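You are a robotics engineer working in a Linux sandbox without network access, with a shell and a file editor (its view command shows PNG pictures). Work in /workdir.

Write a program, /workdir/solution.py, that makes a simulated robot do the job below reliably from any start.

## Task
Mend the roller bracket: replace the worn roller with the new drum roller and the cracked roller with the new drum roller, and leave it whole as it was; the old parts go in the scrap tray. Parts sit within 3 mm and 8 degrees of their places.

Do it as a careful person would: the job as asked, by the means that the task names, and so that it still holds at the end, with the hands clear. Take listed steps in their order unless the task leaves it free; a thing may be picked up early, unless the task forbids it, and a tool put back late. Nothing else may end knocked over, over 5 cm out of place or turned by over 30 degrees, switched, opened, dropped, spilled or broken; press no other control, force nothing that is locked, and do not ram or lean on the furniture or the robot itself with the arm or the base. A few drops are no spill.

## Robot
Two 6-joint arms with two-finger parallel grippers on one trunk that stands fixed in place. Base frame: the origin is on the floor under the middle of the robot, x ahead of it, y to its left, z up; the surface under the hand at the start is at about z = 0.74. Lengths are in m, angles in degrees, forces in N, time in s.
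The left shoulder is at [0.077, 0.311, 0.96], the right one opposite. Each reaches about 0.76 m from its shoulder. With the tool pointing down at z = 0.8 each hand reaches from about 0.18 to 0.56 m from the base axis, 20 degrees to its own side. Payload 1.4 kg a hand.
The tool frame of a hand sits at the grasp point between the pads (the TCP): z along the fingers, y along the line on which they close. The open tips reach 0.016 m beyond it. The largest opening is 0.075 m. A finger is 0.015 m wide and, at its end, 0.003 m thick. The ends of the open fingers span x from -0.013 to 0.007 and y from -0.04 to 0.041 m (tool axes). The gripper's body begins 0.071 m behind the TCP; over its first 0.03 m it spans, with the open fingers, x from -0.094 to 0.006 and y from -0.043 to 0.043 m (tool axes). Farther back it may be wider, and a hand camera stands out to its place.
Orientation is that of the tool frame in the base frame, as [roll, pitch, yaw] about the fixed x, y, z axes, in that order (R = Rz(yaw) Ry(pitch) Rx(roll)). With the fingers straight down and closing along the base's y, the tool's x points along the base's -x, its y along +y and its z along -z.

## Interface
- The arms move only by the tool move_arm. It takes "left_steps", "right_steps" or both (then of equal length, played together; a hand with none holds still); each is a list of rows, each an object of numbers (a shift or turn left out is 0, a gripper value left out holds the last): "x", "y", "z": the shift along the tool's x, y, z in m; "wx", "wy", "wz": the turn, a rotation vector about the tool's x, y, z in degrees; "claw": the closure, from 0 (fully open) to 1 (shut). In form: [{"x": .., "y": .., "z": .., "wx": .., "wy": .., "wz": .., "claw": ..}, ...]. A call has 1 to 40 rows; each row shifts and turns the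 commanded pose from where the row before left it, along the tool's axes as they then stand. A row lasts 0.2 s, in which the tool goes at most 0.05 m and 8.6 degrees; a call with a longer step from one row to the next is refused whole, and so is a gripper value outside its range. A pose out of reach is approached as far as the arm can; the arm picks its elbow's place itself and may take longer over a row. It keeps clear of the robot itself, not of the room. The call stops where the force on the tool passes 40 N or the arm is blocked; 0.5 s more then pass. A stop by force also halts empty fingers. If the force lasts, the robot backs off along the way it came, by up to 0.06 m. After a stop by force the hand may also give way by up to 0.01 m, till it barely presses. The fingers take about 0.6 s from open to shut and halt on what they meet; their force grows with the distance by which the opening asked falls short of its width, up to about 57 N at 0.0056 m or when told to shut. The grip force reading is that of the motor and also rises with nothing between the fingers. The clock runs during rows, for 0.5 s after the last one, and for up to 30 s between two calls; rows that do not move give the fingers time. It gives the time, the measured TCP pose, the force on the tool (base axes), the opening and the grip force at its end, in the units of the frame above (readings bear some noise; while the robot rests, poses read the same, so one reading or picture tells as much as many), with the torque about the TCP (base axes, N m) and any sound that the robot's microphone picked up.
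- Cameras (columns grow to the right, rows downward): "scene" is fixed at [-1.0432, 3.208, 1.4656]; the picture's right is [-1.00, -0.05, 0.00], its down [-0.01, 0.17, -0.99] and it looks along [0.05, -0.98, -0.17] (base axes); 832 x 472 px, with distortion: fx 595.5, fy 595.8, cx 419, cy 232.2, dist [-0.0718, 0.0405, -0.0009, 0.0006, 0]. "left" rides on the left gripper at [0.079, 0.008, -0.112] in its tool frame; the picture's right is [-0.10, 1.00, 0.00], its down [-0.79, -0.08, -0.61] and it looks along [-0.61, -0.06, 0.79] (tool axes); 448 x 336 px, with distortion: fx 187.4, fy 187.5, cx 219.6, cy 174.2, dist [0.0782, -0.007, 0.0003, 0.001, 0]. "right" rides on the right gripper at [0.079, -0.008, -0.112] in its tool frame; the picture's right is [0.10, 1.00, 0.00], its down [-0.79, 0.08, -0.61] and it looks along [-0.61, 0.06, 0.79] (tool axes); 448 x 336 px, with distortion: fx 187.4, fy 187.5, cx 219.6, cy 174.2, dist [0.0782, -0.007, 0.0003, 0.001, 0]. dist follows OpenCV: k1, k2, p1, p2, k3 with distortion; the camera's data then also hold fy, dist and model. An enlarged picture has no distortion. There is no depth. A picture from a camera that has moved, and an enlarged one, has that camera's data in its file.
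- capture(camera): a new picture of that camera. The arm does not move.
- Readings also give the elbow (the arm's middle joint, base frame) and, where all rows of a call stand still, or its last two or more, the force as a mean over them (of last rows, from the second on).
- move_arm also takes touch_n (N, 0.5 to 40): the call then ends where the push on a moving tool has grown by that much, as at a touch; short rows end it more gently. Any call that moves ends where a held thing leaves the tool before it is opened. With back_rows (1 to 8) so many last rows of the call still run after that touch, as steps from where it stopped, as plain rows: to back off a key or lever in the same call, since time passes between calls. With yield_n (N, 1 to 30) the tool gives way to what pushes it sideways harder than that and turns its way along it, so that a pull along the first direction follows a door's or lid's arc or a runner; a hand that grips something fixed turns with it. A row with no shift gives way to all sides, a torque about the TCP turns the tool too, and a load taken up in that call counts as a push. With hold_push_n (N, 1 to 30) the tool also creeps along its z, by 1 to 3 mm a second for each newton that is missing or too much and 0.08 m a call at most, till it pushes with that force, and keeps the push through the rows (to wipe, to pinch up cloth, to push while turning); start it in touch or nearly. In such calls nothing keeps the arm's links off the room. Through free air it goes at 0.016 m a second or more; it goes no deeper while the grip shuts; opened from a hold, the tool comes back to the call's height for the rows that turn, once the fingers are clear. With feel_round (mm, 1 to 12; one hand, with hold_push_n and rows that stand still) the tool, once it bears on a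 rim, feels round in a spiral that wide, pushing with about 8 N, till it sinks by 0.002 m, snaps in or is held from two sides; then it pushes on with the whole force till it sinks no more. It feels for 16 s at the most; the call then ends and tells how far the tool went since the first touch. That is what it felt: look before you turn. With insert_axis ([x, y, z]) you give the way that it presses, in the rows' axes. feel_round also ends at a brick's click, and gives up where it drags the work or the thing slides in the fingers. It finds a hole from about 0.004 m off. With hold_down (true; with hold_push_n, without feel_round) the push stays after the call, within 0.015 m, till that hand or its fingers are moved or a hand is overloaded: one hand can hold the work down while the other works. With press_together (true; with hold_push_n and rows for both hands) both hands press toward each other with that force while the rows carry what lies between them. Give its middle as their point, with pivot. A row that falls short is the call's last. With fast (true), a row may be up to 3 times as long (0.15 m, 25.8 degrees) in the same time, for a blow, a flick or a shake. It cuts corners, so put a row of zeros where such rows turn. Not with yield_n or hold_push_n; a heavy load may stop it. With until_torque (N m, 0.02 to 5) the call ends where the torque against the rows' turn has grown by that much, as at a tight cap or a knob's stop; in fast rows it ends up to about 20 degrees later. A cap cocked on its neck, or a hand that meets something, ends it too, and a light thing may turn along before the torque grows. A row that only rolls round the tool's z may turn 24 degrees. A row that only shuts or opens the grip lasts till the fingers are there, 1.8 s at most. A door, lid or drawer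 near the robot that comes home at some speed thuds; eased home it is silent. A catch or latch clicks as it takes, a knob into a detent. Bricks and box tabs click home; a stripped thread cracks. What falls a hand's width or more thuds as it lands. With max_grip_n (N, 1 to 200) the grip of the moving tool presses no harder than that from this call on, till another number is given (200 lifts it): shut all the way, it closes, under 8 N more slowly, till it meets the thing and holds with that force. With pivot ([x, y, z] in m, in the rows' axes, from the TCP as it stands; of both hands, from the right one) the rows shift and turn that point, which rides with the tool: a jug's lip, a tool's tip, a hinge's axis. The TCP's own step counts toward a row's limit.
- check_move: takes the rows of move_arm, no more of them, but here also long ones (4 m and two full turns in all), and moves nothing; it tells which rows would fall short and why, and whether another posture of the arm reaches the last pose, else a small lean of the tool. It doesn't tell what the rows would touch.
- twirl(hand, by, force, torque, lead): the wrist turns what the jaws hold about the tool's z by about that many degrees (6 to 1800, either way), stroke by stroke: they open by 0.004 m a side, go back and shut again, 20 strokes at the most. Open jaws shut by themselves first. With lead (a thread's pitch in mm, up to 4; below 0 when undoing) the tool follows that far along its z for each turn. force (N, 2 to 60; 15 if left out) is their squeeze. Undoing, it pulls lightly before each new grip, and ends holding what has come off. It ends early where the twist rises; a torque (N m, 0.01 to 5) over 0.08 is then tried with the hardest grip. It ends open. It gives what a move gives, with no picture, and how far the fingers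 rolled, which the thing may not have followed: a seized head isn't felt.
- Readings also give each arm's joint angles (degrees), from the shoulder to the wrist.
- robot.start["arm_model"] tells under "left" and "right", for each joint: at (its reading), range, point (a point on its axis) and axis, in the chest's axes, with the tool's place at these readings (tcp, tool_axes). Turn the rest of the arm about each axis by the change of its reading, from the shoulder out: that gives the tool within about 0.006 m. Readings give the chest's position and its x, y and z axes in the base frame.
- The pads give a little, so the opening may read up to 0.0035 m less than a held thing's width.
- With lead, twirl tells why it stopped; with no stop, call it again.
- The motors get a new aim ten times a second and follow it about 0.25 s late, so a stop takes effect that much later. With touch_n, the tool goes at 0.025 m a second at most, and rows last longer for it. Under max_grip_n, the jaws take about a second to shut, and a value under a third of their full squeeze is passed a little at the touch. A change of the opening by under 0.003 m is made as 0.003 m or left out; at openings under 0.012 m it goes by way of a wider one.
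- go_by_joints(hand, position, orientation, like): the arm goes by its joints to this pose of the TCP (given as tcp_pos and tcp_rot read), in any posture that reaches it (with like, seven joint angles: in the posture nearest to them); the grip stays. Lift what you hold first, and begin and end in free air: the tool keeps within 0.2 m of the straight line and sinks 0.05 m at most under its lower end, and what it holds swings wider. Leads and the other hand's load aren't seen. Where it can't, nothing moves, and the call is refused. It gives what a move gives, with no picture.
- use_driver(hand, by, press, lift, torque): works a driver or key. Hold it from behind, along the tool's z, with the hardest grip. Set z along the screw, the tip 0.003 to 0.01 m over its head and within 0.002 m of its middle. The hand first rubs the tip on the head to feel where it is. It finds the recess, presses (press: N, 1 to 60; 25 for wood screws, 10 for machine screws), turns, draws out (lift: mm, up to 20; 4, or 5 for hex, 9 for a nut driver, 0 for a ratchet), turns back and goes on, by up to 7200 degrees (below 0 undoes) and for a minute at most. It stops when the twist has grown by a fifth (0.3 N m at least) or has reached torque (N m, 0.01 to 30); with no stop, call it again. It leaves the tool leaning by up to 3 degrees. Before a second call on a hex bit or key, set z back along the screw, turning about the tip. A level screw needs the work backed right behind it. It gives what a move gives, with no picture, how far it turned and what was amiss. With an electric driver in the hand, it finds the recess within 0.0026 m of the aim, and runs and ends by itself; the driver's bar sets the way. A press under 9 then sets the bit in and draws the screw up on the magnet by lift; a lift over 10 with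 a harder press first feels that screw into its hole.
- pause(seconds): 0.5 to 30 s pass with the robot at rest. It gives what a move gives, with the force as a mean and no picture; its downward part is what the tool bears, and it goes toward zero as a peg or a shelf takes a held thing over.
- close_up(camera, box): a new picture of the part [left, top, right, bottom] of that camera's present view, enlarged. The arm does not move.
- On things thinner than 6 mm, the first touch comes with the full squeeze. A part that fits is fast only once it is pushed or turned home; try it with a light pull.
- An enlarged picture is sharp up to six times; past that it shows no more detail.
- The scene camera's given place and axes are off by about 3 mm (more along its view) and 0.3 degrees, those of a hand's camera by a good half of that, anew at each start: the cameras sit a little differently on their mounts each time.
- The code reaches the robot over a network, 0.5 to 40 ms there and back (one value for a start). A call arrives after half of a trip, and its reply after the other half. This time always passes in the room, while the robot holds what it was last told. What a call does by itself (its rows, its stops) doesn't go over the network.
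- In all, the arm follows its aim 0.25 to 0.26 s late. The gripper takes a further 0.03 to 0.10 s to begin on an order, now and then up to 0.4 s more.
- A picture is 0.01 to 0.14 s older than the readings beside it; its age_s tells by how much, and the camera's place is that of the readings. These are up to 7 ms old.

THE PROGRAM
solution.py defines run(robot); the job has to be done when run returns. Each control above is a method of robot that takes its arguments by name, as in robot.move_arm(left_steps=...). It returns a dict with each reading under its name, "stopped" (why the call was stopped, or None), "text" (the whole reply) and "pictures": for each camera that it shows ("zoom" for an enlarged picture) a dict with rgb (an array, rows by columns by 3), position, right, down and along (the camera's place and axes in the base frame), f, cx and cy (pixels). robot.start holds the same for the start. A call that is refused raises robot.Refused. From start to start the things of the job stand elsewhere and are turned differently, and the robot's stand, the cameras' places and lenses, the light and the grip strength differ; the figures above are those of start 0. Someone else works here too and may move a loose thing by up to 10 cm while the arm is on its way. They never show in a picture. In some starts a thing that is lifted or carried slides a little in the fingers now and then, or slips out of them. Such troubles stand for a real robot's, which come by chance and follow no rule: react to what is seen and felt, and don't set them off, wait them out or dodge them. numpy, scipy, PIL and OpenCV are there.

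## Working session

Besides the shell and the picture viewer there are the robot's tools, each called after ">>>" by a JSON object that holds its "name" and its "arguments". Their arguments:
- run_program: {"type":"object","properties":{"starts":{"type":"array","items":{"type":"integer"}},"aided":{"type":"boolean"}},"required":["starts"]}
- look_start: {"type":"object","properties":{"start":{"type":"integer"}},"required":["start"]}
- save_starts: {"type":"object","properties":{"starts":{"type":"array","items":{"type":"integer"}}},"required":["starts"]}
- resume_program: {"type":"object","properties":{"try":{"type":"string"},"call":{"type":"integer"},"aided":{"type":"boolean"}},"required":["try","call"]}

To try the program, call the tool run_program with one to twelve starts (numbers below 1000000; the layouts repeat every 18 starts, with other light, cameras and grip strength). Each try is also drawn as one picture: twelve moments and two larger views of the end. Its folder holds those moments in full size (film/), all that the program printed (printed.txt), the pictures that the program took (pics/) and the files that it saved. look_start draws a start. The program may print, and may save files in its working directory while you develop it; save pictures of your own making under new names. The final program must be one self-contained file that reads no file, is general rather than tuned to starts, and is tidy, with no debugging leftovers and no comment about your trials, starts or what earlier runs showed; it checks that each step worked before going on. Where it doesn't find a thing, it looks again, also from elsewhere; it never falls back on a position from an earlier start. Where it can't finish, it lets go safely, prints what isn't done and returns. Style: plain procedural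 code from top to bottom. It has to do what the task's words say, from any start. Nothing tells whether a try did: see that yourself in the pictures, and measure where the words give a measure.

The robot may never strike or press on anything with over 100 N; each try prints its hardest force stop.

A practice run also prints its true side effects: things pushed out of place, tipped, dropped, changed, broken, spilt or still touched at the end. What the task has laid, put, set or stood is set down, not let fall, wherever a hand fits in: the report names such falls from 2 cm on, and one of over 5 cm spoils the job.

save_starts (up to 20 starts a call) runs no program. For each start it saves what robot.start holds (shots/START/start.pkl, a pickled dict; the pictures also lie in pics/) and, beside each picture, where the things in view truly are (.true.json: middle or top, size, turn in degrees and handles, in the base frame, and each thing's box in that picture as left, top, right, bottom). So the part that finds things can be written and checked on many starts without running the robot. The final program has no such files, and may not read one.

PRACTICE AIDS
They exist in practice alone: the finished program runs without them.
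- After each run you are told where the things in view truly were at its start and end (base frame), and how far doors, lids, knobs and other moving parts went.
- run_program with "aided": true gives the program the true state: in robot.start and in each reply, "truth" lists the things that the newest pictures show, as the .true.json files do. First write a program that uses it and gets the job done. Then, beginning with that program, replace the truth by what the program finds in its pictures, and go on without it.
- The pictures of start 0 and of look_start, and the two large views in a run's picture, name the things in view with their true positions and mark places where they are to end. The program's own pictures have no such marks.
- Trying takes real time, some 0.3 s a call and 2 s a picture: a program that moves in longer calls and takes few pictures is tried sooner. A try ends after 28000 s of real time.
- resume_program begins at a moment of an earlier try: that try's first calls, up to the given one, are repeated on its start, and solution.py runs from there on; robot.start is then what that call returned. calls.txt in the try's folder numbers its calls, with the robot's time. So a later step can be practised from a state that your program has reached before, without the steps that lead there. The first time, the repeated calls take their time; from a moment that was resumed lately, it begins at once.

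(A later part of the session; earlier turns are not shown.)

>>> {"name": "run_program", "arguments": {"starts": [0,21], "aided": true}}

```text
start 0: the program ran to its end; ended at 226 s after 186 calls; force stops 0; side effects: none; picture: runs/010_start0/film.png
truly, at the start (base frame, m): roller bracket middle [0.467, 0.048, 0.777], turned -107.0 degrees; drum roller middle [0.448, 0.305, 0.761], turned -90.0 degrees; brass spacer middle [0.518, 0.163, 0.798], turned -107.0 degrees; idler pulley middle [0.453, 0.052, 0.778], turned -107.0 degrees; brass spacer middle [0.453, 0.052, 0.798], turned -107.0 degrees; drum roller middle [0.542, 0.305, 0.761], turned -90.0 degrees; brass spacer middle [0.445, -0.076, 0.798], turned -107.0 degrees; roller clip middle [0.521, 0.162, 0.807], turned -107.0 degrees; roller clip middle [0.456, 0.051, 0.807], turned -107.0 degrees; roller clip middle [0.448, -0.077, 0.807], turned -107.0 degrees; worn roller middle [0.518, 0.163, 0.778], turned -107.0 degrees; cracked roller middle [0.445, -0.076, 0.778], turned -107.0 degrees; scrap top [0.5, -0.235, 0.744], turned -89.0 degrees; scrap tray middle [0.5, -0.235, 0.755], turned -89.0 degrees; spares tray middle [0.495, 0.305, 0.746], turned -90.0 degrees; folded blue t-shirt middle [0.384, 0.479, 0.613], turned -89.0 degrees
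truly, at the end (base frame, m): roller bracket middle [0.467, 0.048, 0.777], turned -107.0 degrees; drum roller middle [0.448, 0.305, 0.761], turned -90.0 degrees; idler pulley middle [0.453, 0.052, 0.778], turned -107.0 degrees; brass spacer middle [0.453, 0.052, 0.798], turned -107.0 degrees; drum roller middle [0.542, 0.305, 0.761], turned -90.0 degrees; brass spacer middle [0.445, -0.076, 0.798], turned -107.0 degrees; roller clip middle [0.456, 0.051, 0.807], turned -107.0 degrees; roller clip middle [0.448, -0.077, 0.807], turned -107.0 degrees; worn roller middle [0.518, 0.163, 0.778], turned -107.0 degrees; cracked roller middle [0.445, -0.076, 0.778], turned -107.0 degrees; scrap top [0.5, -0.235, 0.744], turned -89.0 degrees; scrap tray middle [0.5, -0.235, 0.755], turned -89.0 degrees; tray divider middle [0.355, 0.291, 0.597], turned 0.0 degrees; soap dish middle [0.287, 0.201, 0.59], turned -90.0 degrees; spares tray middle [0.495, 0.305, 0.746], turned -90.0 degrees; toiletry tray middle [0.405, 0.235, 0.583], turned -90.0 degrees
time: 225.7
left_tcp_pos: [0.2979, 0.3004, 0.7568]
left_tcp_rot: [-179.9, 14.4, -179.6]
left_wrist_force: [-3.7, -0.6, 27.2]
left_moment: [0.05, 0.4, 0.09]
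left_gripper_width: 0.0
left_gripper_force: 43.5
left_joint angles: [-0.2, 14.9, 0.0, 147.1, 3.5, 89.9, 0.2]
left_elbow: [0.148, 0.3001, 1.215]
right_tcp_pos: [0.4464, -0.1985, 0.8714]
right_tcp_rot: [179.9, 20.0, -179.5]
right_wrist_force: [-1.0, -0.2, 1.0]
right_moment: [-0.08, 0.01, 0.01]
right_gripper_width: 0.075
right_gripper_force: 0.1
right_joint angles: [15.3, 23.2, 0.0, 101.5, 35.9, 94.9, 13.9]
right_elbow: [0.1801, -0.267, 1.2029]
left joints allow a turn about the tool's z of: [120.0, -130.0]
chest position: [-0.0003, -0.0002, 0.9601]
chest axes: [[1.0, 0.0, 0.0003], [0.0, 1.0, 0.0003], [-0.0003, -0.0003, 1.0]]
['stopped', 'text', 'time', 'left_tcp_pos', 'left_tcp_rot', 'left_wrist_force', 'left_moment', 'left_gripper_width', 'left_gripper_force', 'left_joint angles', 'left_elbow', 'right_tcp_pos', 'right_tcp_rot', 'right_wrist_force', 'right_moment', 'right_gripper_width', 'right_gripper_force', 'right_joint angles', 'right_elbow', "left joints allow a turn about the tool's z of", 'chest position', 'chest axes', 'truth', 'pictures']

start 21: the program ran to its end; ended at 228 s after 186 calls; force stops 0; side effects: none; picture: runs/010_start21/film.png
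truly, at the start (base frame, m): roller bracket middle [0.403, 0.027, 0.777], turned -59.0 degrees; drum roller middle [0.499, 0.298, 0.761], turned -90.0 degrees; brass spacer middle [0.352, 0.142, 0.798], turned -59.0 degrees; idler pulley middle [0.39, 0.019, 0.778], turned -59.0 degrees; brass spacer middle [0.39, 0.019, 0.798], turned -59.0 degrees; drum roller middle [0.593, 0.299, 0.761], turned -90.0 degrees; brass spacer middle [0.48, -0.073, 0.798], turned -59.0 degrees; roller clip middle [0.355, 0.144, 0.807], turned -59.0 degrees; roller clip middle [0.393, 0.021, 0.807], turned -59.0 degrees; roller clip middle [0.483, -0.071, 0.807], turned -59.0 degrees; worn roller middle [0.352, 0.142, 0.778], turned -59.0 degrees; cracked roller middle [0.48, -0.073, 0.778], turned -59.0 degrees; scrap top [0.545, -0.25, 0.744], turned -90.0 degrees; spares tray middle [0.546, 0.298, 0.746], turned -90.0 degrees; scrap tray middle [0.545, -0.25, 0.755], turned -90.0 degrees; soap dish middle [0.337, 0.201, 0.59], turned -90.0 degrees
truly, at the end (base frame, m): roller bracket middle [0.403, 0.027, 0.777], turned -59.0 degrees; drum roller middle [0.499, 0.298, 0.761], turned -90.0 degrees; brass spacer middle [0.352, 0.142, 0.798], turned -59.0 degrees; idler pulley middle [0.39, 0.019, 0.778], turned -59.0 degrees; brass spacer middle [0.39, 0.019, 0.798], turned -59.0 degrees; drum roller middle [0.593, 0.299, 0.761], turned -90.0 degrees; brass spacer middle [0.48, -0.073, 0.798], turned -59.0 degrees; roller clip middle [0.355, 0.144, 0.807], turned -59.0 degrees; roller clip middle [0.393, 0.021, 0.807], turned -59.0 degrees; roller clip middle [0.483, -0.071, 0.807], turned -59.0 degrees; worn roller middle [0.352, 0.142, 0.778], turned -59.0 degrees;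 cracked roller middle [0.48, -0.073, 0.778], turned -59.0 degrees; scrap top [0.545, -0.25, 0.744], turned -90.0 degrees; scrap tray middle [0.545, -0.25, 0.755], turned -90.0 degrees; soap dish middle [0.337, 0.201, 0.59], turned -90.0 degrees; toiletry tray middle [0.455, 0.235, 0.583], turned -90.0 degrees
time: 227.5
left_tcp_pos: [0.2932, 0.2994, 0.7539]
left_tcp_rot: [-180.0, 13.5, 180.0]
left_wrist_force: [-7.4, -1.8, 29.3]
left_moment: [0.16, 0.14, 0.09]
left_gripper_width: 0.0
left_gripper_force: 39.4
left_joint angles: [0.2, 15.5, 0.0, 147.3, 3.7, 90.1, 0.2]
left_elbow: [0.1511, 0.2999, 1.214]
right_tcp_pos: [0.4509, -0.2019, 0.8683]
right_tcp_rot: [-179.9, 19.4, 179.5]
right_wrist_force: [0.9, -0.6, -2.9]
right_moment: [-0.02, -0.03, -0.11]
right_gripper_width: 0.0752
right_gripper_force: 0.0
right_joint angles: [14.6, 24.7, 0.0, 99.9, 36.6, 95.0, 14.3]
right_elbow: [0.1861, -0.267, 1.2]
left joints allow a turn about the tool's z of: [120.0, -130.0]
chest position: [-0.0004, -0.0003, 0.9599]
chest axes: [[1.0, 0.0, 0.0004], [0.0, 1.0, 0.0003], [-0.0004, -0.0003, 1.0]]
['stopped', 'text', 'time', 'left_tcp_pos', 'left_tcp_rot', 'left_wrist_force', 'left_moment', 'left_gripper_width', 'left_gripper_force', 'left_joint angles', 'left_elbow', 'right_tcp_pos', 'right_tcp_rot', 'right_wrist_force', 'right_moment', 'right_gripper_width', 'right_gripper_force', 'right_joint angles', 'right_elbow', "left joints allow a turn about the tool's z of", 'chest position', 'chest axes', 'truth', 'pictures']
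```

```bash
cd /workdir; cat > /tmp/t5.py <<'E'
import pickle,glob,numpy as np
np.set_printoptions(suppress=True,linewidth=200,precision=2)
log=sum([pickle.load(open(f,'rb')) for f in glob.glob('runs/010*/log.pkl')],[])
for lean in(35,20):
  for mode in range(3):
    L=[l for l in log if l[0]==lean and l[1]==mode]
    S=np.array([l[3] for l in L]);A=np.array([l[4] for l in L]);D=np.array([l[5] for l in L])
    print('lean',lean,'mode',mode,len(L),'idle sd',np.array([D[S[:,j]==0,j].std() for j in range(6)]))
    for lo in(0,.25,.5,.75):
        m=(S!=0)&(A>=lo)&(A<lo+.25)
        print('   a',lo+.125,np.array([(D*S)[m[:,j],j].mean() for j in range(6)]),np.array([(D*S)[m[:,j],j].std() for j in range(6)]))
E
python3 /tmp/t5.py
```

```text
lean 35 mode 0 110 idle sd [0.08 0.09 0.18 0.13 0.12 0.07]
   a 0.125 [-0.02 -0.02  0.06  0.04  0.05  0.04] [0.09 0.08 0.17 0.13 0.1  0.06]
   a 0.375 [-0.    0.05  0.17  0.06  0.09  0.08] [0.09 0.08 0.25 0.14 0.1  0.08]
   a 0.625 [0.1  0.05 0.15 0.13 0.18 0.18] [0.11 0.11 0.23 0.14 0.09 0.11]
   a 0.875 [0.17 0.17 0.21 0.17 0.24 0.22] [0.1  0.2  0.31 0.15 0.12 0.1 ]
lean 35 mode 1 120 idle sd [0.06 0.04 0.08 0.07 0.06 0.04]
   a 0.125 [ 0.01  0.01 -0.04  0.09  0.04  0.06] [0.08 0.07 0.13 0.12 0.06 0.06]
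   a 0.375 [0.01 0.04 0.14 0.15 0.1  0.06] [0.07 0.13 0.35 0.25 0.1  0.07]
   a 0.625 [0.05 0.05 0.2  0.12 0.17 0.13] [0.06 0.08 0.33 0.16 0.11 0.08]
   a 0.875 [0.11 0.11 0.39 0.25 0.21 0.3 ] [0.1  0.21 0.5  0.24 0.11 0.11]
lean 35 mode 2 120 idle sd [0.05 0.06 0.15 0.13 0.08 0.04]
   a 0.125 [0.12 0.05 0.07 0.22 0.15 0.09] [0.06 0.05 0.22 0.37 0.08 0.05]
   a 0.375 [0.13 0.1  0.17 0.12 0.23 0.1 ] [0.07 0.06 0.39 0.26 0.15 0.06]
   a 0.625 [0.15 0.14 0.14 0.19 0.3  0.15] [0.08 0.13 0.29 0.22 0.16 0.1 ]
   a 0.875 [0.34 0.23 0.47 0.37 0.33 0.26] [0.11 0.27 0.59 0.37 0.17 0.12]
lean 20 mode 0 120 idle sd [0.12 0.07 0.09 0.08 0.09 0.07]
   a 0.125 [ 0.01  0.   -0.02  0.01  0.04  0.02] [0.13 0.08 0.1  0.09 0.1  0.07]
   a 0.375 [-0.03  0.04  0.05  0.04  0.09  0.02] [0.11 0.11 0.13 0.12 0.09 0.07]
   a 0.625 [0.07 0.07 0.11 0.06 0.16 0.15] [0.11 0.13 0.22 0.1  0.11 0.1 ]
   a 0.875 [0.13 0.16 0.16 0.18 0.24 0.28] [0.12 0.22 0.23 0.18 0.11 0.15]
lean 20 mode 1 120 idle sd [0.07 0.04 0.05 0.06 0.06 0.04]
   a 0.125 [0.04 0.02 0.05 0.04 0.06 0.07] [0.08 0.05 0.16 0.08 0.07 0.07]
   a 0.375 [0.02 0.05 0.06 0.1  0.11 0.06] [0.08 0.09 0.14 0.15 0.12 0.08]
   a 0.625 [0.02 0.08 0.12 0.13 0.15 0.15] [0.12 0.1  0.22 0.19 0.12 0.09]
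   a 0.875 [0.07 0.11 0.22 0.28 0.27 0.25] [0.11 0.18 0.26 0.27 0.13 0.13]
lean 20 mode 2 120 idle sd [0.05 0.05 0.08 0.1  0.05 0.06]
   a 0.125 [0.08 0.1  0.07 0.09 0.15 0.08] [0.07 0.04 0.11 0.17 0.08 0.06]
   a 0.375 [0.19 0.08 0.09 0.1  0.17 0.09] [0.12 0.05 0.09 0.15 0.08 0.06]
   a 0.625 [0.26 0.16 0.13 0.16 0.27 0.18] [0.08 0.15 0.17 0.16 0.15 0.13]
   a 0.875 [0.31 0.19 0.21 0.33 0.42 0.28] [0.12 0.13 0.25 0.27 0.16 0.12]
```

```bash
cd /workdir; ls; ls dev runs; wc -l dev/*.py; cat dev/base.py dev/kin.py dev/ctl.py
```

```text
dev
pics
runs
shots
solution.py
start0
dev:
ba.py
ba1.pkl
base.py
ctl.py
e1.py
kin.py
mont.py
pm.py
vis.py

runs:
002_start0
003_start0
004_start0
005_start0
005_start21
005_start47
006_start0
006_start21
006_start47
007_start0
008_start0
009_start0
010_start0
010_start21
   28 dev/ba.py
   46 dev/base.py
   52 dev/ctl.py
   27 dev/e1.py
   32 dev/kin.py
   12 dev/mont.py
   39 dev/pm.py
  143 dev/vis.py
  379 total
import numpy as np, cv2, pickle, json
from scipy.spatial.transform import Rotation as Rot
from PIL import Image

def Rz(a): return Rot.from_euler('z',a,degrees=True).as_matrix()
def Ry(a): return Rot.from_euler('y',a,degrees=True).as_matrix()
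def Rx(a): return Rot.from_euler('x',a,degrees=True).as_matrix()
DOWN=np.diag([-1.,1.,-1.])
def tool(yaw=0,lean=0,roll=0):
    # lean>0: fingers point forward
    return Rz(yaw)@Ry(-lean)@Rx(roll)@DOWN
def pose(r,h): return np.array(r[h+'_tcp_pos'],float), Rot.from_euler('xyz',r[h+'_tcp_rot'],degrees=True).as_matrix()
def rows_between(p0,R0,p1,R1,step=0.04,turn=8.0,claw=None):
    rv=Rot.from_matrix(R0.T@R1).as_rotvec(degrees=True)
    n=max(1,int(np.ceil(np.linalg.norm(p1-p0)/step)),int(np.ceil(np.linalg.norm(rv)/turn)))
    rows=[];R=R0
    for i in range(n):
        d=R.T@(p1-p0)/n
        row=dict(x=d[0],y=d[1],z=d[2],wx=rv[0]/n,wy=rv[1]/n,wz=rv[2]/n)
        row={k:float(v) for k,v in row.items()}
        if claw is not None: row['claw']=claw
        rows.append(row)
        R=R@Rot.from_rotvec(rv/n,degrees=True).as_matrix()
    return rows
class Bot:
    def __init__(s,robot):
        s.robot=robot; s.r=robot.start; s.cmd={h:pose(s.r,h) for h in('left','right')}; s.log=[]
    def go(s,h,p=None,R=None,step=0.04,turn=8.0,claw=None,extra=0,**kw):
        p0,R0=s.cmd[h]
        p=p0 if p is None else np.array(p,float); R=R0 if R is None else R
        rows=rows_between(p0,R0,p,R,step,turn,claw)+[{'x':0.0}]*extra
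        while rows:
            s.r=s.robot.move_arm(**{h+'_steps':rows[:40]},**kw); rows=rows[40:]
            if s.r['stopped']: break
        s.cmd[h]=(p,R)
        q,Q=pose(s.r,h)
        print(h,'cmd',p.round(4),'err mm',((q-p)*1000).round(1),'rot',Rot.from_matrix(Q@R.T).as_rotvec(degrees=True).round(1),'F',s.r[h+'_wrist_force'],'w',s.r[h+'_gripper_width'],s.r[h+'_gripper_force'],s.r['stopped'],list(s.r.get('pictures',{})))
        if s.r['stopped']: s.cmd[h]=(q,Q)
        return s.r
    def shot(s,cam,name,box=None):
        r=s.robot.capture(camera=cam) if box is None else s.robot.close_up(camera=cam,box=[int(b) for b in box])
        p=r['pictures']['zoom' if box is not None else cam]
        Image.fromarray(p['rgb']).save(name+'.png')
        d={k:v for k,v in r.items() if k!='pictures'}; d['pic']=p; d['reading']={k:v for k,v in s.r.items() if k!='pictures'}
        pickle.dump(d,open(name+'.pkl','wb'))
        return p
import numpy as np
from scipy.spatial.transform import Rotation as Rot
JOINTS=[0,1,3,4,5,6]
def frame(R=np.eye(3),p=(0,0,0)):
    T=np.eye(4);T[:3,:3]=R;T[:3,3]=p;return T
def make_arm(start,h):
    m=start['arm_model'][h]
    C=frame(np.array(start['chest axes']).T,start['chest position'])
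    ax=np.array(m['axis'])[JOINTS]@C[:3,:3].T; ax/=np.linalg.norm(ax,axis=1)[:,None]
    pt=np.array(m['point'])[JOINTS]@C[:3,:3].T+C[:3,3]
    R=Rot.from_matrix(np.array(m['tool_axes']).T).as_matrix()
    return dict(at=np.array(m['at'])[JOINTS],axis=ax,point=pt,tcp=C@frame(R,m['tcp']),range=np.array(m['range'])[JOINTS])
def fk(arm,q,jac=False):
    T=np.eye(4);A=[];P=[]
    Rs=Rot.from_rotvec(arm['axis']*(q-arm['at'])[:,None],degrees=True).as_matrix()
    for R,a,p in zip(Rs,arm['axis'],arm['point']):
        A.append(T[:3,:3]@a);P.append(T[:3,:3]@p+T[:3,3])
        T=T@frame(R,p-R@p)
    T=T@arm['tcp']
    if not jac: return T
    A=np.array(A);P=np.array(P)
    return T,np.vstack([np.cross(A,T[:3,3]-P).T,A.T]),A,P
def diff(A,B):
    return np.r_[A[:3,3]-B[:3,3],Rot.from_matrix(A[:3,:3]@B[:3,:3].T).as_rotvec()]
def ik(arm,T,q):
    q=np.array(q,float)
    for i in range(60):
        F,J,_,_=fk(arm,q,True); e=diff(T,F)
        if np.abs(e).max()<1e-6: break
        dq=np.degrees(np.linalg.solve(J.T@J+1e-5*np.eye(6),J.T@e))
        q=np.clip(q+dq*min(1,15/np.abs(dq).max()),arm['range'][:,0],arm['range'][:,1])
    return q,np.abs(diff(T,fk(arm,q))).max()<1e-4
np.set_printoptions(suppress=True,linewidth=200,precision=2)
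BAND=np.array([0.4,1.0,1.0,1.25,1.05,0.78])
def setup(robot):
    H={}
    for name in('left','right'):
        h=make_arm(robot.start,name); h.update(name=name,robot=robot,bias=np.array([0,-0.2,-0.2,0,0,0.]))
        note(h,robot.start); h['aim']=h['pose'].copy(); h['mount']=inv(h['pose'])@camera_frame(robot.start['pictures'][name])
        H[name]=h
    return H
def note(h,r):
    n=h['name']; h['reply']=r
    h['pose']=frame(*pose(r,n)[::-1]); h['q']=ik(h,h['pose'],np.array(r[n+'_joint angles'])[JOINTS])[0]
    h['width']=r[n+'_gripper_width']; h['force']=np.array(r.get(n+'_mean force',r[n+'_wrist_force']))
def band(q): return BAND+[0,1.15*np.sin(np.radians(max(q[1],0))),0,0,0,0]
def drive(h,qs,claw=None,rest=0,**kw):
    rows=[]
    for q in qs:
        q=np.clip(q,h['range'][:,0]+0.3,h['range'][:,1]-0.3)
        T=fk(h,q); A=h['aim']; rows+=rows_between(A[:3,3],A[:3,:3],T[:3,3],T[:3,:3],0.049,8.5); h['aim']=T; h['c']=q
    rows+=[{'x':0.0} for _ in range(rest)]
    if claw is not None: rows[0]['claw']=float(claw)
    while rows:
        r=h['robot'].move_arm(**{h['name']+'_steps':rows[:40]},**kw); rows=rows[40:]; note(h,r)
        if r['stopped']: print('STOPPED',r['stopped']); h['aim']=h['pose'].copy(); break
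def between(A,B,t): return frame(Rot.from_rotvec(diff(B,A)[3:]*t).as_matrix()@A[:3,:3],A[:3,3]+(B[:3,3]-A[:3,3])*t)
def glide(h,goals,step=0.025,turn=6,claw=None,**kw):
    q=h['q']; A=h['pose']; qs=[]; side=np.zeros(6); run=np.zeros(6)
    for B in goals:
        e=diff(B,A); n=int(max(np.linalg.norm(e[:3])/step,np.degrees(np.linalg.norm(e[3:]))/turn))+1
        for i in range(n):
            nq,ok=ik(h,between(A,B,(i+1)/n),q)
            if not ok: print('unreachable')
            d=nq-q; run=np.where(np.sign(d)==np.sign(run),run+d,d); side=np.clip(run/0.15,-1,1); q=nq
            qs.append(q+h['bias']+side*band(q))
        A=B
    drive(h,qs,claw,1,**kw)
    if not h['reply']['stopped']:
        h['bias']+=0.25*np.clip(q-h['q'],-0.6,0.6)*(np.abs(run)>0.8)
def settle(h,goal,tol=0.0007,tries=14,ztol=None):
    boost=np.zeros(6); ztol=ztol or tol
    W=np.array([1/tol,1/tol,1/ztol]+[1/np.radians(1.2)]*3)
    for it in range(tries):
        e=diff(goal,h['pose'])
        if np.linalg.norm(e*W)<1.2: return it
        q=h['q']; J=fk(h,q,True)[1]*np.radians(1)*W[:,None]; d=band(q)
        dq=np.linalg.solve(J.T@J+np.eye(6)*0.3,J.T@(e*W))
        s=np.sign(dq)*(np.abs(dq)*np.linalg.norm(J,axis=0)>0.3); a=np.abs(dq)
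        centre=q+dq+h['bias']
        drive(h,[centre+s*(d*(1.1+boost)+np.minimum(1.5*a,0.5)),centre+s*d*np.clip(0.5+a,0,1)])
        gain=(h['q']-q)*s
        boost=np.clip(boost+np.abs(s)*np.where(gain<0.4*a,0.15,np.where(gain>1.5*a,-0.2,0)),-0.2,0.8)
    return tries
```

```bash
cd /workdir; cat dev/vis.py dev/pm.py; cat dev/mont.py
```

```text
import numpy as np, cv2
from scipy.spatial import ConvexHull
from scipy.spatial.transform import Rotation as Rot
MM=0.001
def frame(R=np.eye(3),p=(0,0,0)):
    T=np.eye(4);T[:3,:3]=R;T[:3,3]=p;return T
def apply(T,X): return np.asarray(X)@T[:3,:3].T+T[:3,3]
def inv(T): return np.linalg.inv(T)
def camera_frame(pic): return frame(Rot.from_matrix(np.array([pic['right'],pic['down'],pic['along']]).T).as_matrix(),pic['position'])
def prepare(pic):
    v=dict(pic); v['frame']=camera_frame(pic)
    log=np.log(cv2.GaussianBlur(pic['rgb'].astype(np.float32),(0,0),0.9)+15)
    r,g,b=cv2.split(log)
    tone=cv2.merge([(r+g+b)/3,1.5*cv2.GaussianBlur(r-b,(0,0),0.6),1.0*cv2.GaussianBlur(r+b-2*g,(0,0),0.6)])
    gx=cv2.Sobel(tone,cv2.CV_32F,1,0)/8; gy=cv2.Sobel(tone,cv2.CV_32F,0,1)/8
    v['tensor']=cv2.merge([(gx*gx).sum(2),(gx*gy).sum(2),(gy*gy).sum(2)])
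    v['grain']=float(np.sqrt(np.percentile(v['tensor'][...,0]+v['tensor'][...,2],40)))
    v['tone']=tone
    return v
def project(v,X):
    c=(np.asarray(X)-v['frame'][:3,3])@v['frame'][:3,:3]
    z=np.maximum(c[...,2],1e-3); x=c[...,0]/z; y=c[...,1]/z
    if 'dist' in v:
        k1,k2,p1,p2,_=v['dist']; r2=np.minimum(x*x+y*y,4); k=1+k1*r2+k2*r2*r2
        x,y=x*k+2*p1*x*y+p2*(r2+2*x*x),y*k+p1*(r2+2*y*y)+2*p2*x*y
    return np.stack([v['cx']+v['f']*x,v['cy']+v.get('fy',v['f'])*y],-1)
def circle(r,z,n=48,at=(0,0)):
    a=np.arange(n)*2*np.pi/n; c,s,o=np.cos(a),np.sin(a),np.zeros(n)
    return np.c_[(at[0]+r*c)*MM,(at[1]+r*s)*MM,(o+z)*MM,-s,c,o]
def line(a,b,n):
    a,b=np.array(a,float),np.array(b,float); t=(np.arange(n)[:,None]+0.5)/n
    return np.c_[(a+(b-a)*t)*MM,np.tile((b-a)/np.linalg.norm(b-a),(n,1))]
def hull(pts):
    return np.unique(ConvexHull(np.asarray(pts)).equations.round(6),axis=0)
def drum(profile,at=(0,0)):
    return hull(np.vstack([circle(r,z,20,at)[:,:3] for r,z in profile]))
def shape(edges=(),barrels=(),solids=()):
    return dict(edges=np.vstack(edges),barrels=list(barrels),solids=list(solids))
def moved_solids(solids,T): return [s@inv(T) for s in solids]
def placed(sh,T):
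    e=sh['edges']
    return dict(edges=np.c_[apply(T,e[:,:3]),e[:,3:]@T[:3,:3].T],barrels=[(x+T[0,3]/MM,y+T[1,3]/MM,r,a+T[2,3]/MM,b+T[2,3]/MM) for x,y,r,a,b in sh['barrels']],solids=moved_solids(sh['solids'],T))
def joined(*shs): return shape([s['edges'] for s in shs],sum([s['barrels'] for s in shs],[]),sum([s['solids'] for s in shs],[]))
def hidden(P,eye,solids,margin=-0.0003):
    out=np.zeros(len(P),bool)
    for s in solids:
        a=P@s[:,:3].T+s[:,3]-margin; b=s[:,:3]@eye+s[:,3]-margin
        t=a/np.where(np.abs(a-b)<1e-12,1e-12,a-b)
        enter=np.where((a>0)&(b<=0),t,0).max(1); leave=np.where((a<=0)&(b>0),t,1).min(1)
        out|=(enter<leave)&~((a>0)&(b>0)).any(1)
    return out
def all_edges(sh,eye):
    E=[sh['edges']]
    for x,y,r,z0,z1 in sh['barrels']:
        d=eye[:2]/MM-(x,y); base=np.arctan2(d[1],d[0]); half=np.arccos(min(1,r/max(np.hypot(*d),1e-6)))
        for a in(base-half,base+half):
            px,py=x+r*np.cos(a),y+r*np.sin(a); E.append(line((px,py,z0),(px,py,z1),6))
    return np.vstack(E)
def seen_edges(v,sh,T,screens=(),index=False):
    eye=apply(inv(T),v['frame'][:3,3]); E=all_edges(sh,eye)
    X=apply(T,E[:,:3]); uv=project(v,X); h,w=v['rgb'].shape[:2]
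    ok=(uv[:,0]>3)&(uv[:,0]<w-4)&(uv[:,1]>3)&(uv[:,1]<h-4)
    ok[ok]=~hidden(E[ok,:3],eye,sh['solids'])&~hidden(X[ok],v['frame'][:3,3],screens,0.0015)
    d=project(v,X+E[:,3:]@T[:3,:3].T*1e-4)-uv; L=np.linalg.norm(d,axis=1)+1e-12
    nrm=np.c_[-d[:,1],d[:,0]]/L[:,None]
    if index: return X[ok],uv[ok],nrm[ok],np.flatnonzero(ok)
    return X[ok],uv[ok],nrm[ok]
def strength(v,tensor,nx,ny):
    across=tensor[...,0]*nx*nx+2*tensor[...,1]*nx*ny+tensor[...,2]*ny*ny
    along=tensor[...,0]+tensor[...,2]-across
    return np.sqrt(np.maximum(across-2*along,0)),np.sqrt(np.maximum(across,0))
def ridges(v,uv,nrm,reach):
    o=np.arange(-reach-1,reach+2,dtype=np.float32)
    xy=(uv[:,None]+nrm[:,None]*o[None,:,None]).astype(np.float32)
    g,a=strength(v,cv2.remap(v['tensor'],xy[...,0],xy[...,1],cv2.INTER_LINEAR),nrm[:,:1],nrm[:,1:])
    l,m,r=a[:,:-2],a[:,1:-1],a[:,2:]
    peak=(m>=l)&(m>r); sub=np.where(peak,0.5*(r-l)/np.maximum(2*m-l-r,1e-9),0)
    g=g[:,1:-1]; knee=3*v['grain']+0.004
    return o[1:-1]+sub,peak*g*g/(g*g+knee*knee)
def nudged(T,x,pivot):
    R=Rot.from_rotvec(x[3:]).as_matrix(); return frame(R,pivot-R@pivot+x[:3])@T
def offsets(o,s,d,sigma):
    w=s*np.exp(-0.5*((o-d[:,None])/sigma)**2); tot=w.sum(1)
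    return (w*o).sum(1)/(tot+1e-9),tot/(tot+0.25)
def fit(v,sh,T,screens=(),sigmas=(5,3,2,1.2),spread=(0.02,0.02,0.02,0.1,0.1,0.1),prior=None):
    prior=T if prior is None else prior
    spread=np.array(spread)
    for sigma in sigmas:
        X,uv,nrm=seen_edges(v,sh,T,screens)
        if len(X)<12: return T,0.0
        o,s=ridges(v,uv,nrm,int(3*sigma+3)); pivot=X.mean(0); M=np.eye(4)
        G=np.stack([((project(v,X+e*1e-5)-uv)*nrm).sum(1)/1e-5 for e in np.eye(3)],1)
        J=np.c_[G,np.cross(X-pivot,G)]
        A=np.eye(6); A[:3,3:]=np.cross(np.eye(3),T[:3,3]-pivot).T
        for _ in range(6):
            d=((project(v,apply(M,X))-uv)*nrm).sum(1); t,w=offsets(o,s,d,sigma); w=w/(sigma*sigma*2)
            N=M@T; e=np.r_[prior[:3,3]-N[:3,3],Rot.from_matrix(prior[:3,:3]@N[:3,:3].T).as_rotvec()]
            B=A/spread[:,None]
            x=np.linalg.solve(J.T@(J*w[:,None])+B.T@B,J.T@(w*(t-d))+B.T@(e/spread))
            M=nudged(M,x,pivot)
        T=M@T
    return T,agreement(v,sh,T,screens)
def agreement(v,sh,T,screens=()):
    X,uv,nrm=seen_edges(v,sh,T,screens)
    if len(X)<12: return 0.0
    o,s=ridges(v,uv,nrm,3)
    return float((s*np.exp(-0.5*(o/1.2)**2)).max(1).mean())
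def edge_maps(v,blur):
    key=('maps',blur)
    if key not in v:
        maps=[]; knee=3*v['grain']+0.004
        for a in np.arange(12)*np.pi/12:
            g,_=strength(v,v['tensor'],np.cos(a),np.sin(a)); m=(g*g/(g*g+knee*knee)).astype(np.float32)
            m=cv2.GaussianBlur(cv2.dilate(m,np.ones((blur,blur))),(0,0),0.4*blur)
            maps.append(m-0.5*cv2.GaussianBlur(m,(0,0),3*blur))
        v[key]=np.array(maps)
    return v[key]
def slide(v,sh,T,reach,screens=(),scales=(0.92,1,1.08),keep=3,blur=3,about_camera=False):
    """Likely poses when the shape is slid across the picture by up to reach pixels."""
    maps=np.pad(edge_maps(v,blur),((0,0),(reach,reach),(reach,reach))); eye=v['frame'][:3,3]; found=[]
    for k in scales:
        X,_,_=seen_edges(v,sh,T,screens)
        if len(X)<12: return []
        S=frame(p=(X.mean(0)-eye)*(k-1))@T
        X,uv,nrm=seen_edges(v,sh,S,screens)
        if len(X)<12: continue
        b=np.round(np.arctan2(nrm[:,1],nrm[:,0])*12/np.pi).astype(int)%12
        total=sum(maps[i,y:y+2*reach+1:2,x:x+2*reach+1:2] for i,(x,y) in zip(b,np.round(uv).astype(int)))/len(X)
        ys,xs=np.nonzero(total==cv2.dilate(total,np.ones((5,5))))
        c=X.mean(0); depth=(c-eye)@v['frame'][:3,2]
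        for j in np.argsort(-total[ys,xs])[:keep]:
            d=v['frame'][:3,:2]@np.array([2*xs[j]-reach,2*ys[j]-reach])*depth/v['f']
            if about_camera:
                a=c-eye; w=np.cross(a,d)/(a@a); found.append((total[ys[j],xs[j]],nudged(S,np.r_[0,0,0,w],eye)))
            else: found.append((total[ys[j],xs[j]],frame(p=d)@S))
    return [S for _,S in sorted(found,key=lambda f:-f[0])[:keep*2]]
def overlay(v,items,sc=2,screens=()):
    im=cv2.resize(v['rgb'],None,fx=sc,fy=sc,interpolation=cv2.INTER_CUBIC)
    im=(255*(im/255.)**0.8).astype(np.uint8)
    for (sh,T),col in zip(items,[(0,255,0),(255,0,255),(255,255,0),(0,255,255)]*3):
        _,uv,n=seen_edges(v,sh,T,screens)
        for u in uv: cv2.circle(im,tuple(np.round(((u+0.5)*sc-0.5)*8).astype(int)),6,col,-1,cv2.LINE_AA,3)
    return im
from vis import *
P=dict(tR=29,tz0=7,tz1=27,tcz=2.5,tcr=2,tin=21.5,hubR=11,bore=6,borec=7.3,sR=12.3,sz=7,sc=0.4,cv=17,cw=2,cf=10,cz0=63,cz1=72,chole=6.6,tipR=3.3,shR=5.5,tipz=74,tipz0=71.5,
 pz=4,fz=22,fy=62.5,fy0=60,px=170,py=62.5,ky=-37,kx=60,iR=24.5,iz0=26,iz1=50,rz=21,sx=125,sy=15,iy=-15)
def roller(P,new):
    p=P;R=p['tR']
    e=[circle(R,p['tz0']+p['tcz']),circle(R,p['tz1']-p['tcz']),circle(R-p['tcr'],p['tz1']),circle(p['tin'],p['tz1']),circle(R-p['tcr'],p['tz0'])]
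    if new: e+=[circle(p['hubR'],34,32),circle(p['bore'],34-(p['borec']-p['bore']),24),circle(p['borec'],34,24)]
    return shape(e,[(0,0,R,p['tz0']+p['tcz'],p['tz1']-p['tcz']),(0,0,p['hubR'],26,33)],[drum([(R-p['tcr'],p['tz0']),(R,p['tz0']+p['tcz']),(R,p['tz1']-p['tcz']),(R-p['tcr'],p['tz1'])]),drum([(p['hubR'],0),(p['hubR'],31)])])
def spacer(P):
    p=P
    return shape([circle(p['sR'],0,36),circle(p['sR'],p['sz']-p['sc'],36)],[(0,0,p['sR'],0,p['sz'])],[drum([(p['sR'],0),(p['sR'],p['sz'])])])
def clip(P):
    p=P;pts=[]
    for k in range(3):
        a=np.radians(120*k);R=np.array([[np.cos(a),-np.sin(a)],[np.sin(a),np.cos(a)]])
        pts+=[R@[p['cw'],p['cv']],R@[-p['cw'],p['cv']],R@(p['cf']*np.array([-np.sqrt(3)/2,0.5]))]
    e=[];h=p['cz1']-p['cz0']
    for i in range(9):
        a,b=pts[i],pts[(i+1)%9];n=2 if i%3==0 else 7
        e+=[line([*a,h],[*b,h],n),line([*a,0],[*b,0],n)]
        if i%3!=2:e.append(line([*a,1],[*a,h-1],2))
    e.append(circle(p['chole'],h,20))
    return shape(e,[],[hull([[*(q*0.97*MM),z*MM] for q in pts for z in(0,h)])])
def plate(P):
    p=P;z=p['pz'];x=p['px'];e=[]
    for s in(1,-1):
        e+=[line((s*x,p['fy0'],z),(s*x,p['ky']+9,z),20),line((s*(x-11),p['ky']+11*(-p['py']-p['ky'])/(x-p['kx']),z),(s*p['kx'],-p['py'],z),22),line((s*x,p['fy0'],z),(s*x,p['fy0'],p['fz']),3)]
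    e+=[line((p['kx'],-p['py'],z),(-p['kx'],-p['py'],z),24),line((x,p['fy'],p['fz']),(-x,p['fy'],p['fz']),64),line((x,p['fy0'],z),(-x,p['fy0'],z),32)]
    return shape(e,[],[])
def idler(P):
    p=P
    return shape([circle(p['iR'],p['iz0']),circle(p['iR'],p['iz1'])],[],[drum([(p['iR'],p['iz1']-1),(p['iR'],p['iz1'])]),drum([(20,p['iz0']),(20,p['iz1'])])])
def bracket(P):
    p=P;out=[plate(P)];tip=shape([circle(p['tipR'],p['tipz'],12)])
    s,c,r=spacer(P),clip(P),roller(P,False)
    for x,y,w in((p['sx'],p['sy'],r),(-p['sx'],p['sy'],r),(0,p['iy'],None)):
        at=lambda z:frame(p=np.array([x,y,z])*MM)
        out+=[placed(w,at(p['rz'])) if w else placed(idler(P),at(0)),placed(s,at(p['rz']+34)),placed(c,at(p['cz0'])),placed(tip,at(0))]
    return joined(*out)
import sys
from PIL import Image, ImageDraw
# mont.py out cols scale files...
out,cols,sc=sys.argv[1],int(sys.argv[2]),float(sys.argv[3]); fs=sys.argv[4:]
ims=[Image.open(f).convert('RGB') for f in fs]
ims=[i.resize((int(i.width*sc),int(i.height*sc)),Image.LANCZOS) for i in ims]
w=max(i.width for i in ims);h=max(i.height for i in ims)
W=Image.new('RGB',(w*cols,h*((len(ims)+cols-1)//cols)))
for k,i in enumerate(ims):
    ImageDraw.Draw(i).text((3,3),'/'.join(fs[k].split('/')[-2:]),fill=(255,255,0))
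    W.paste(i,(w*(k%cols),h*(k//cols)))
W.save(out)
```

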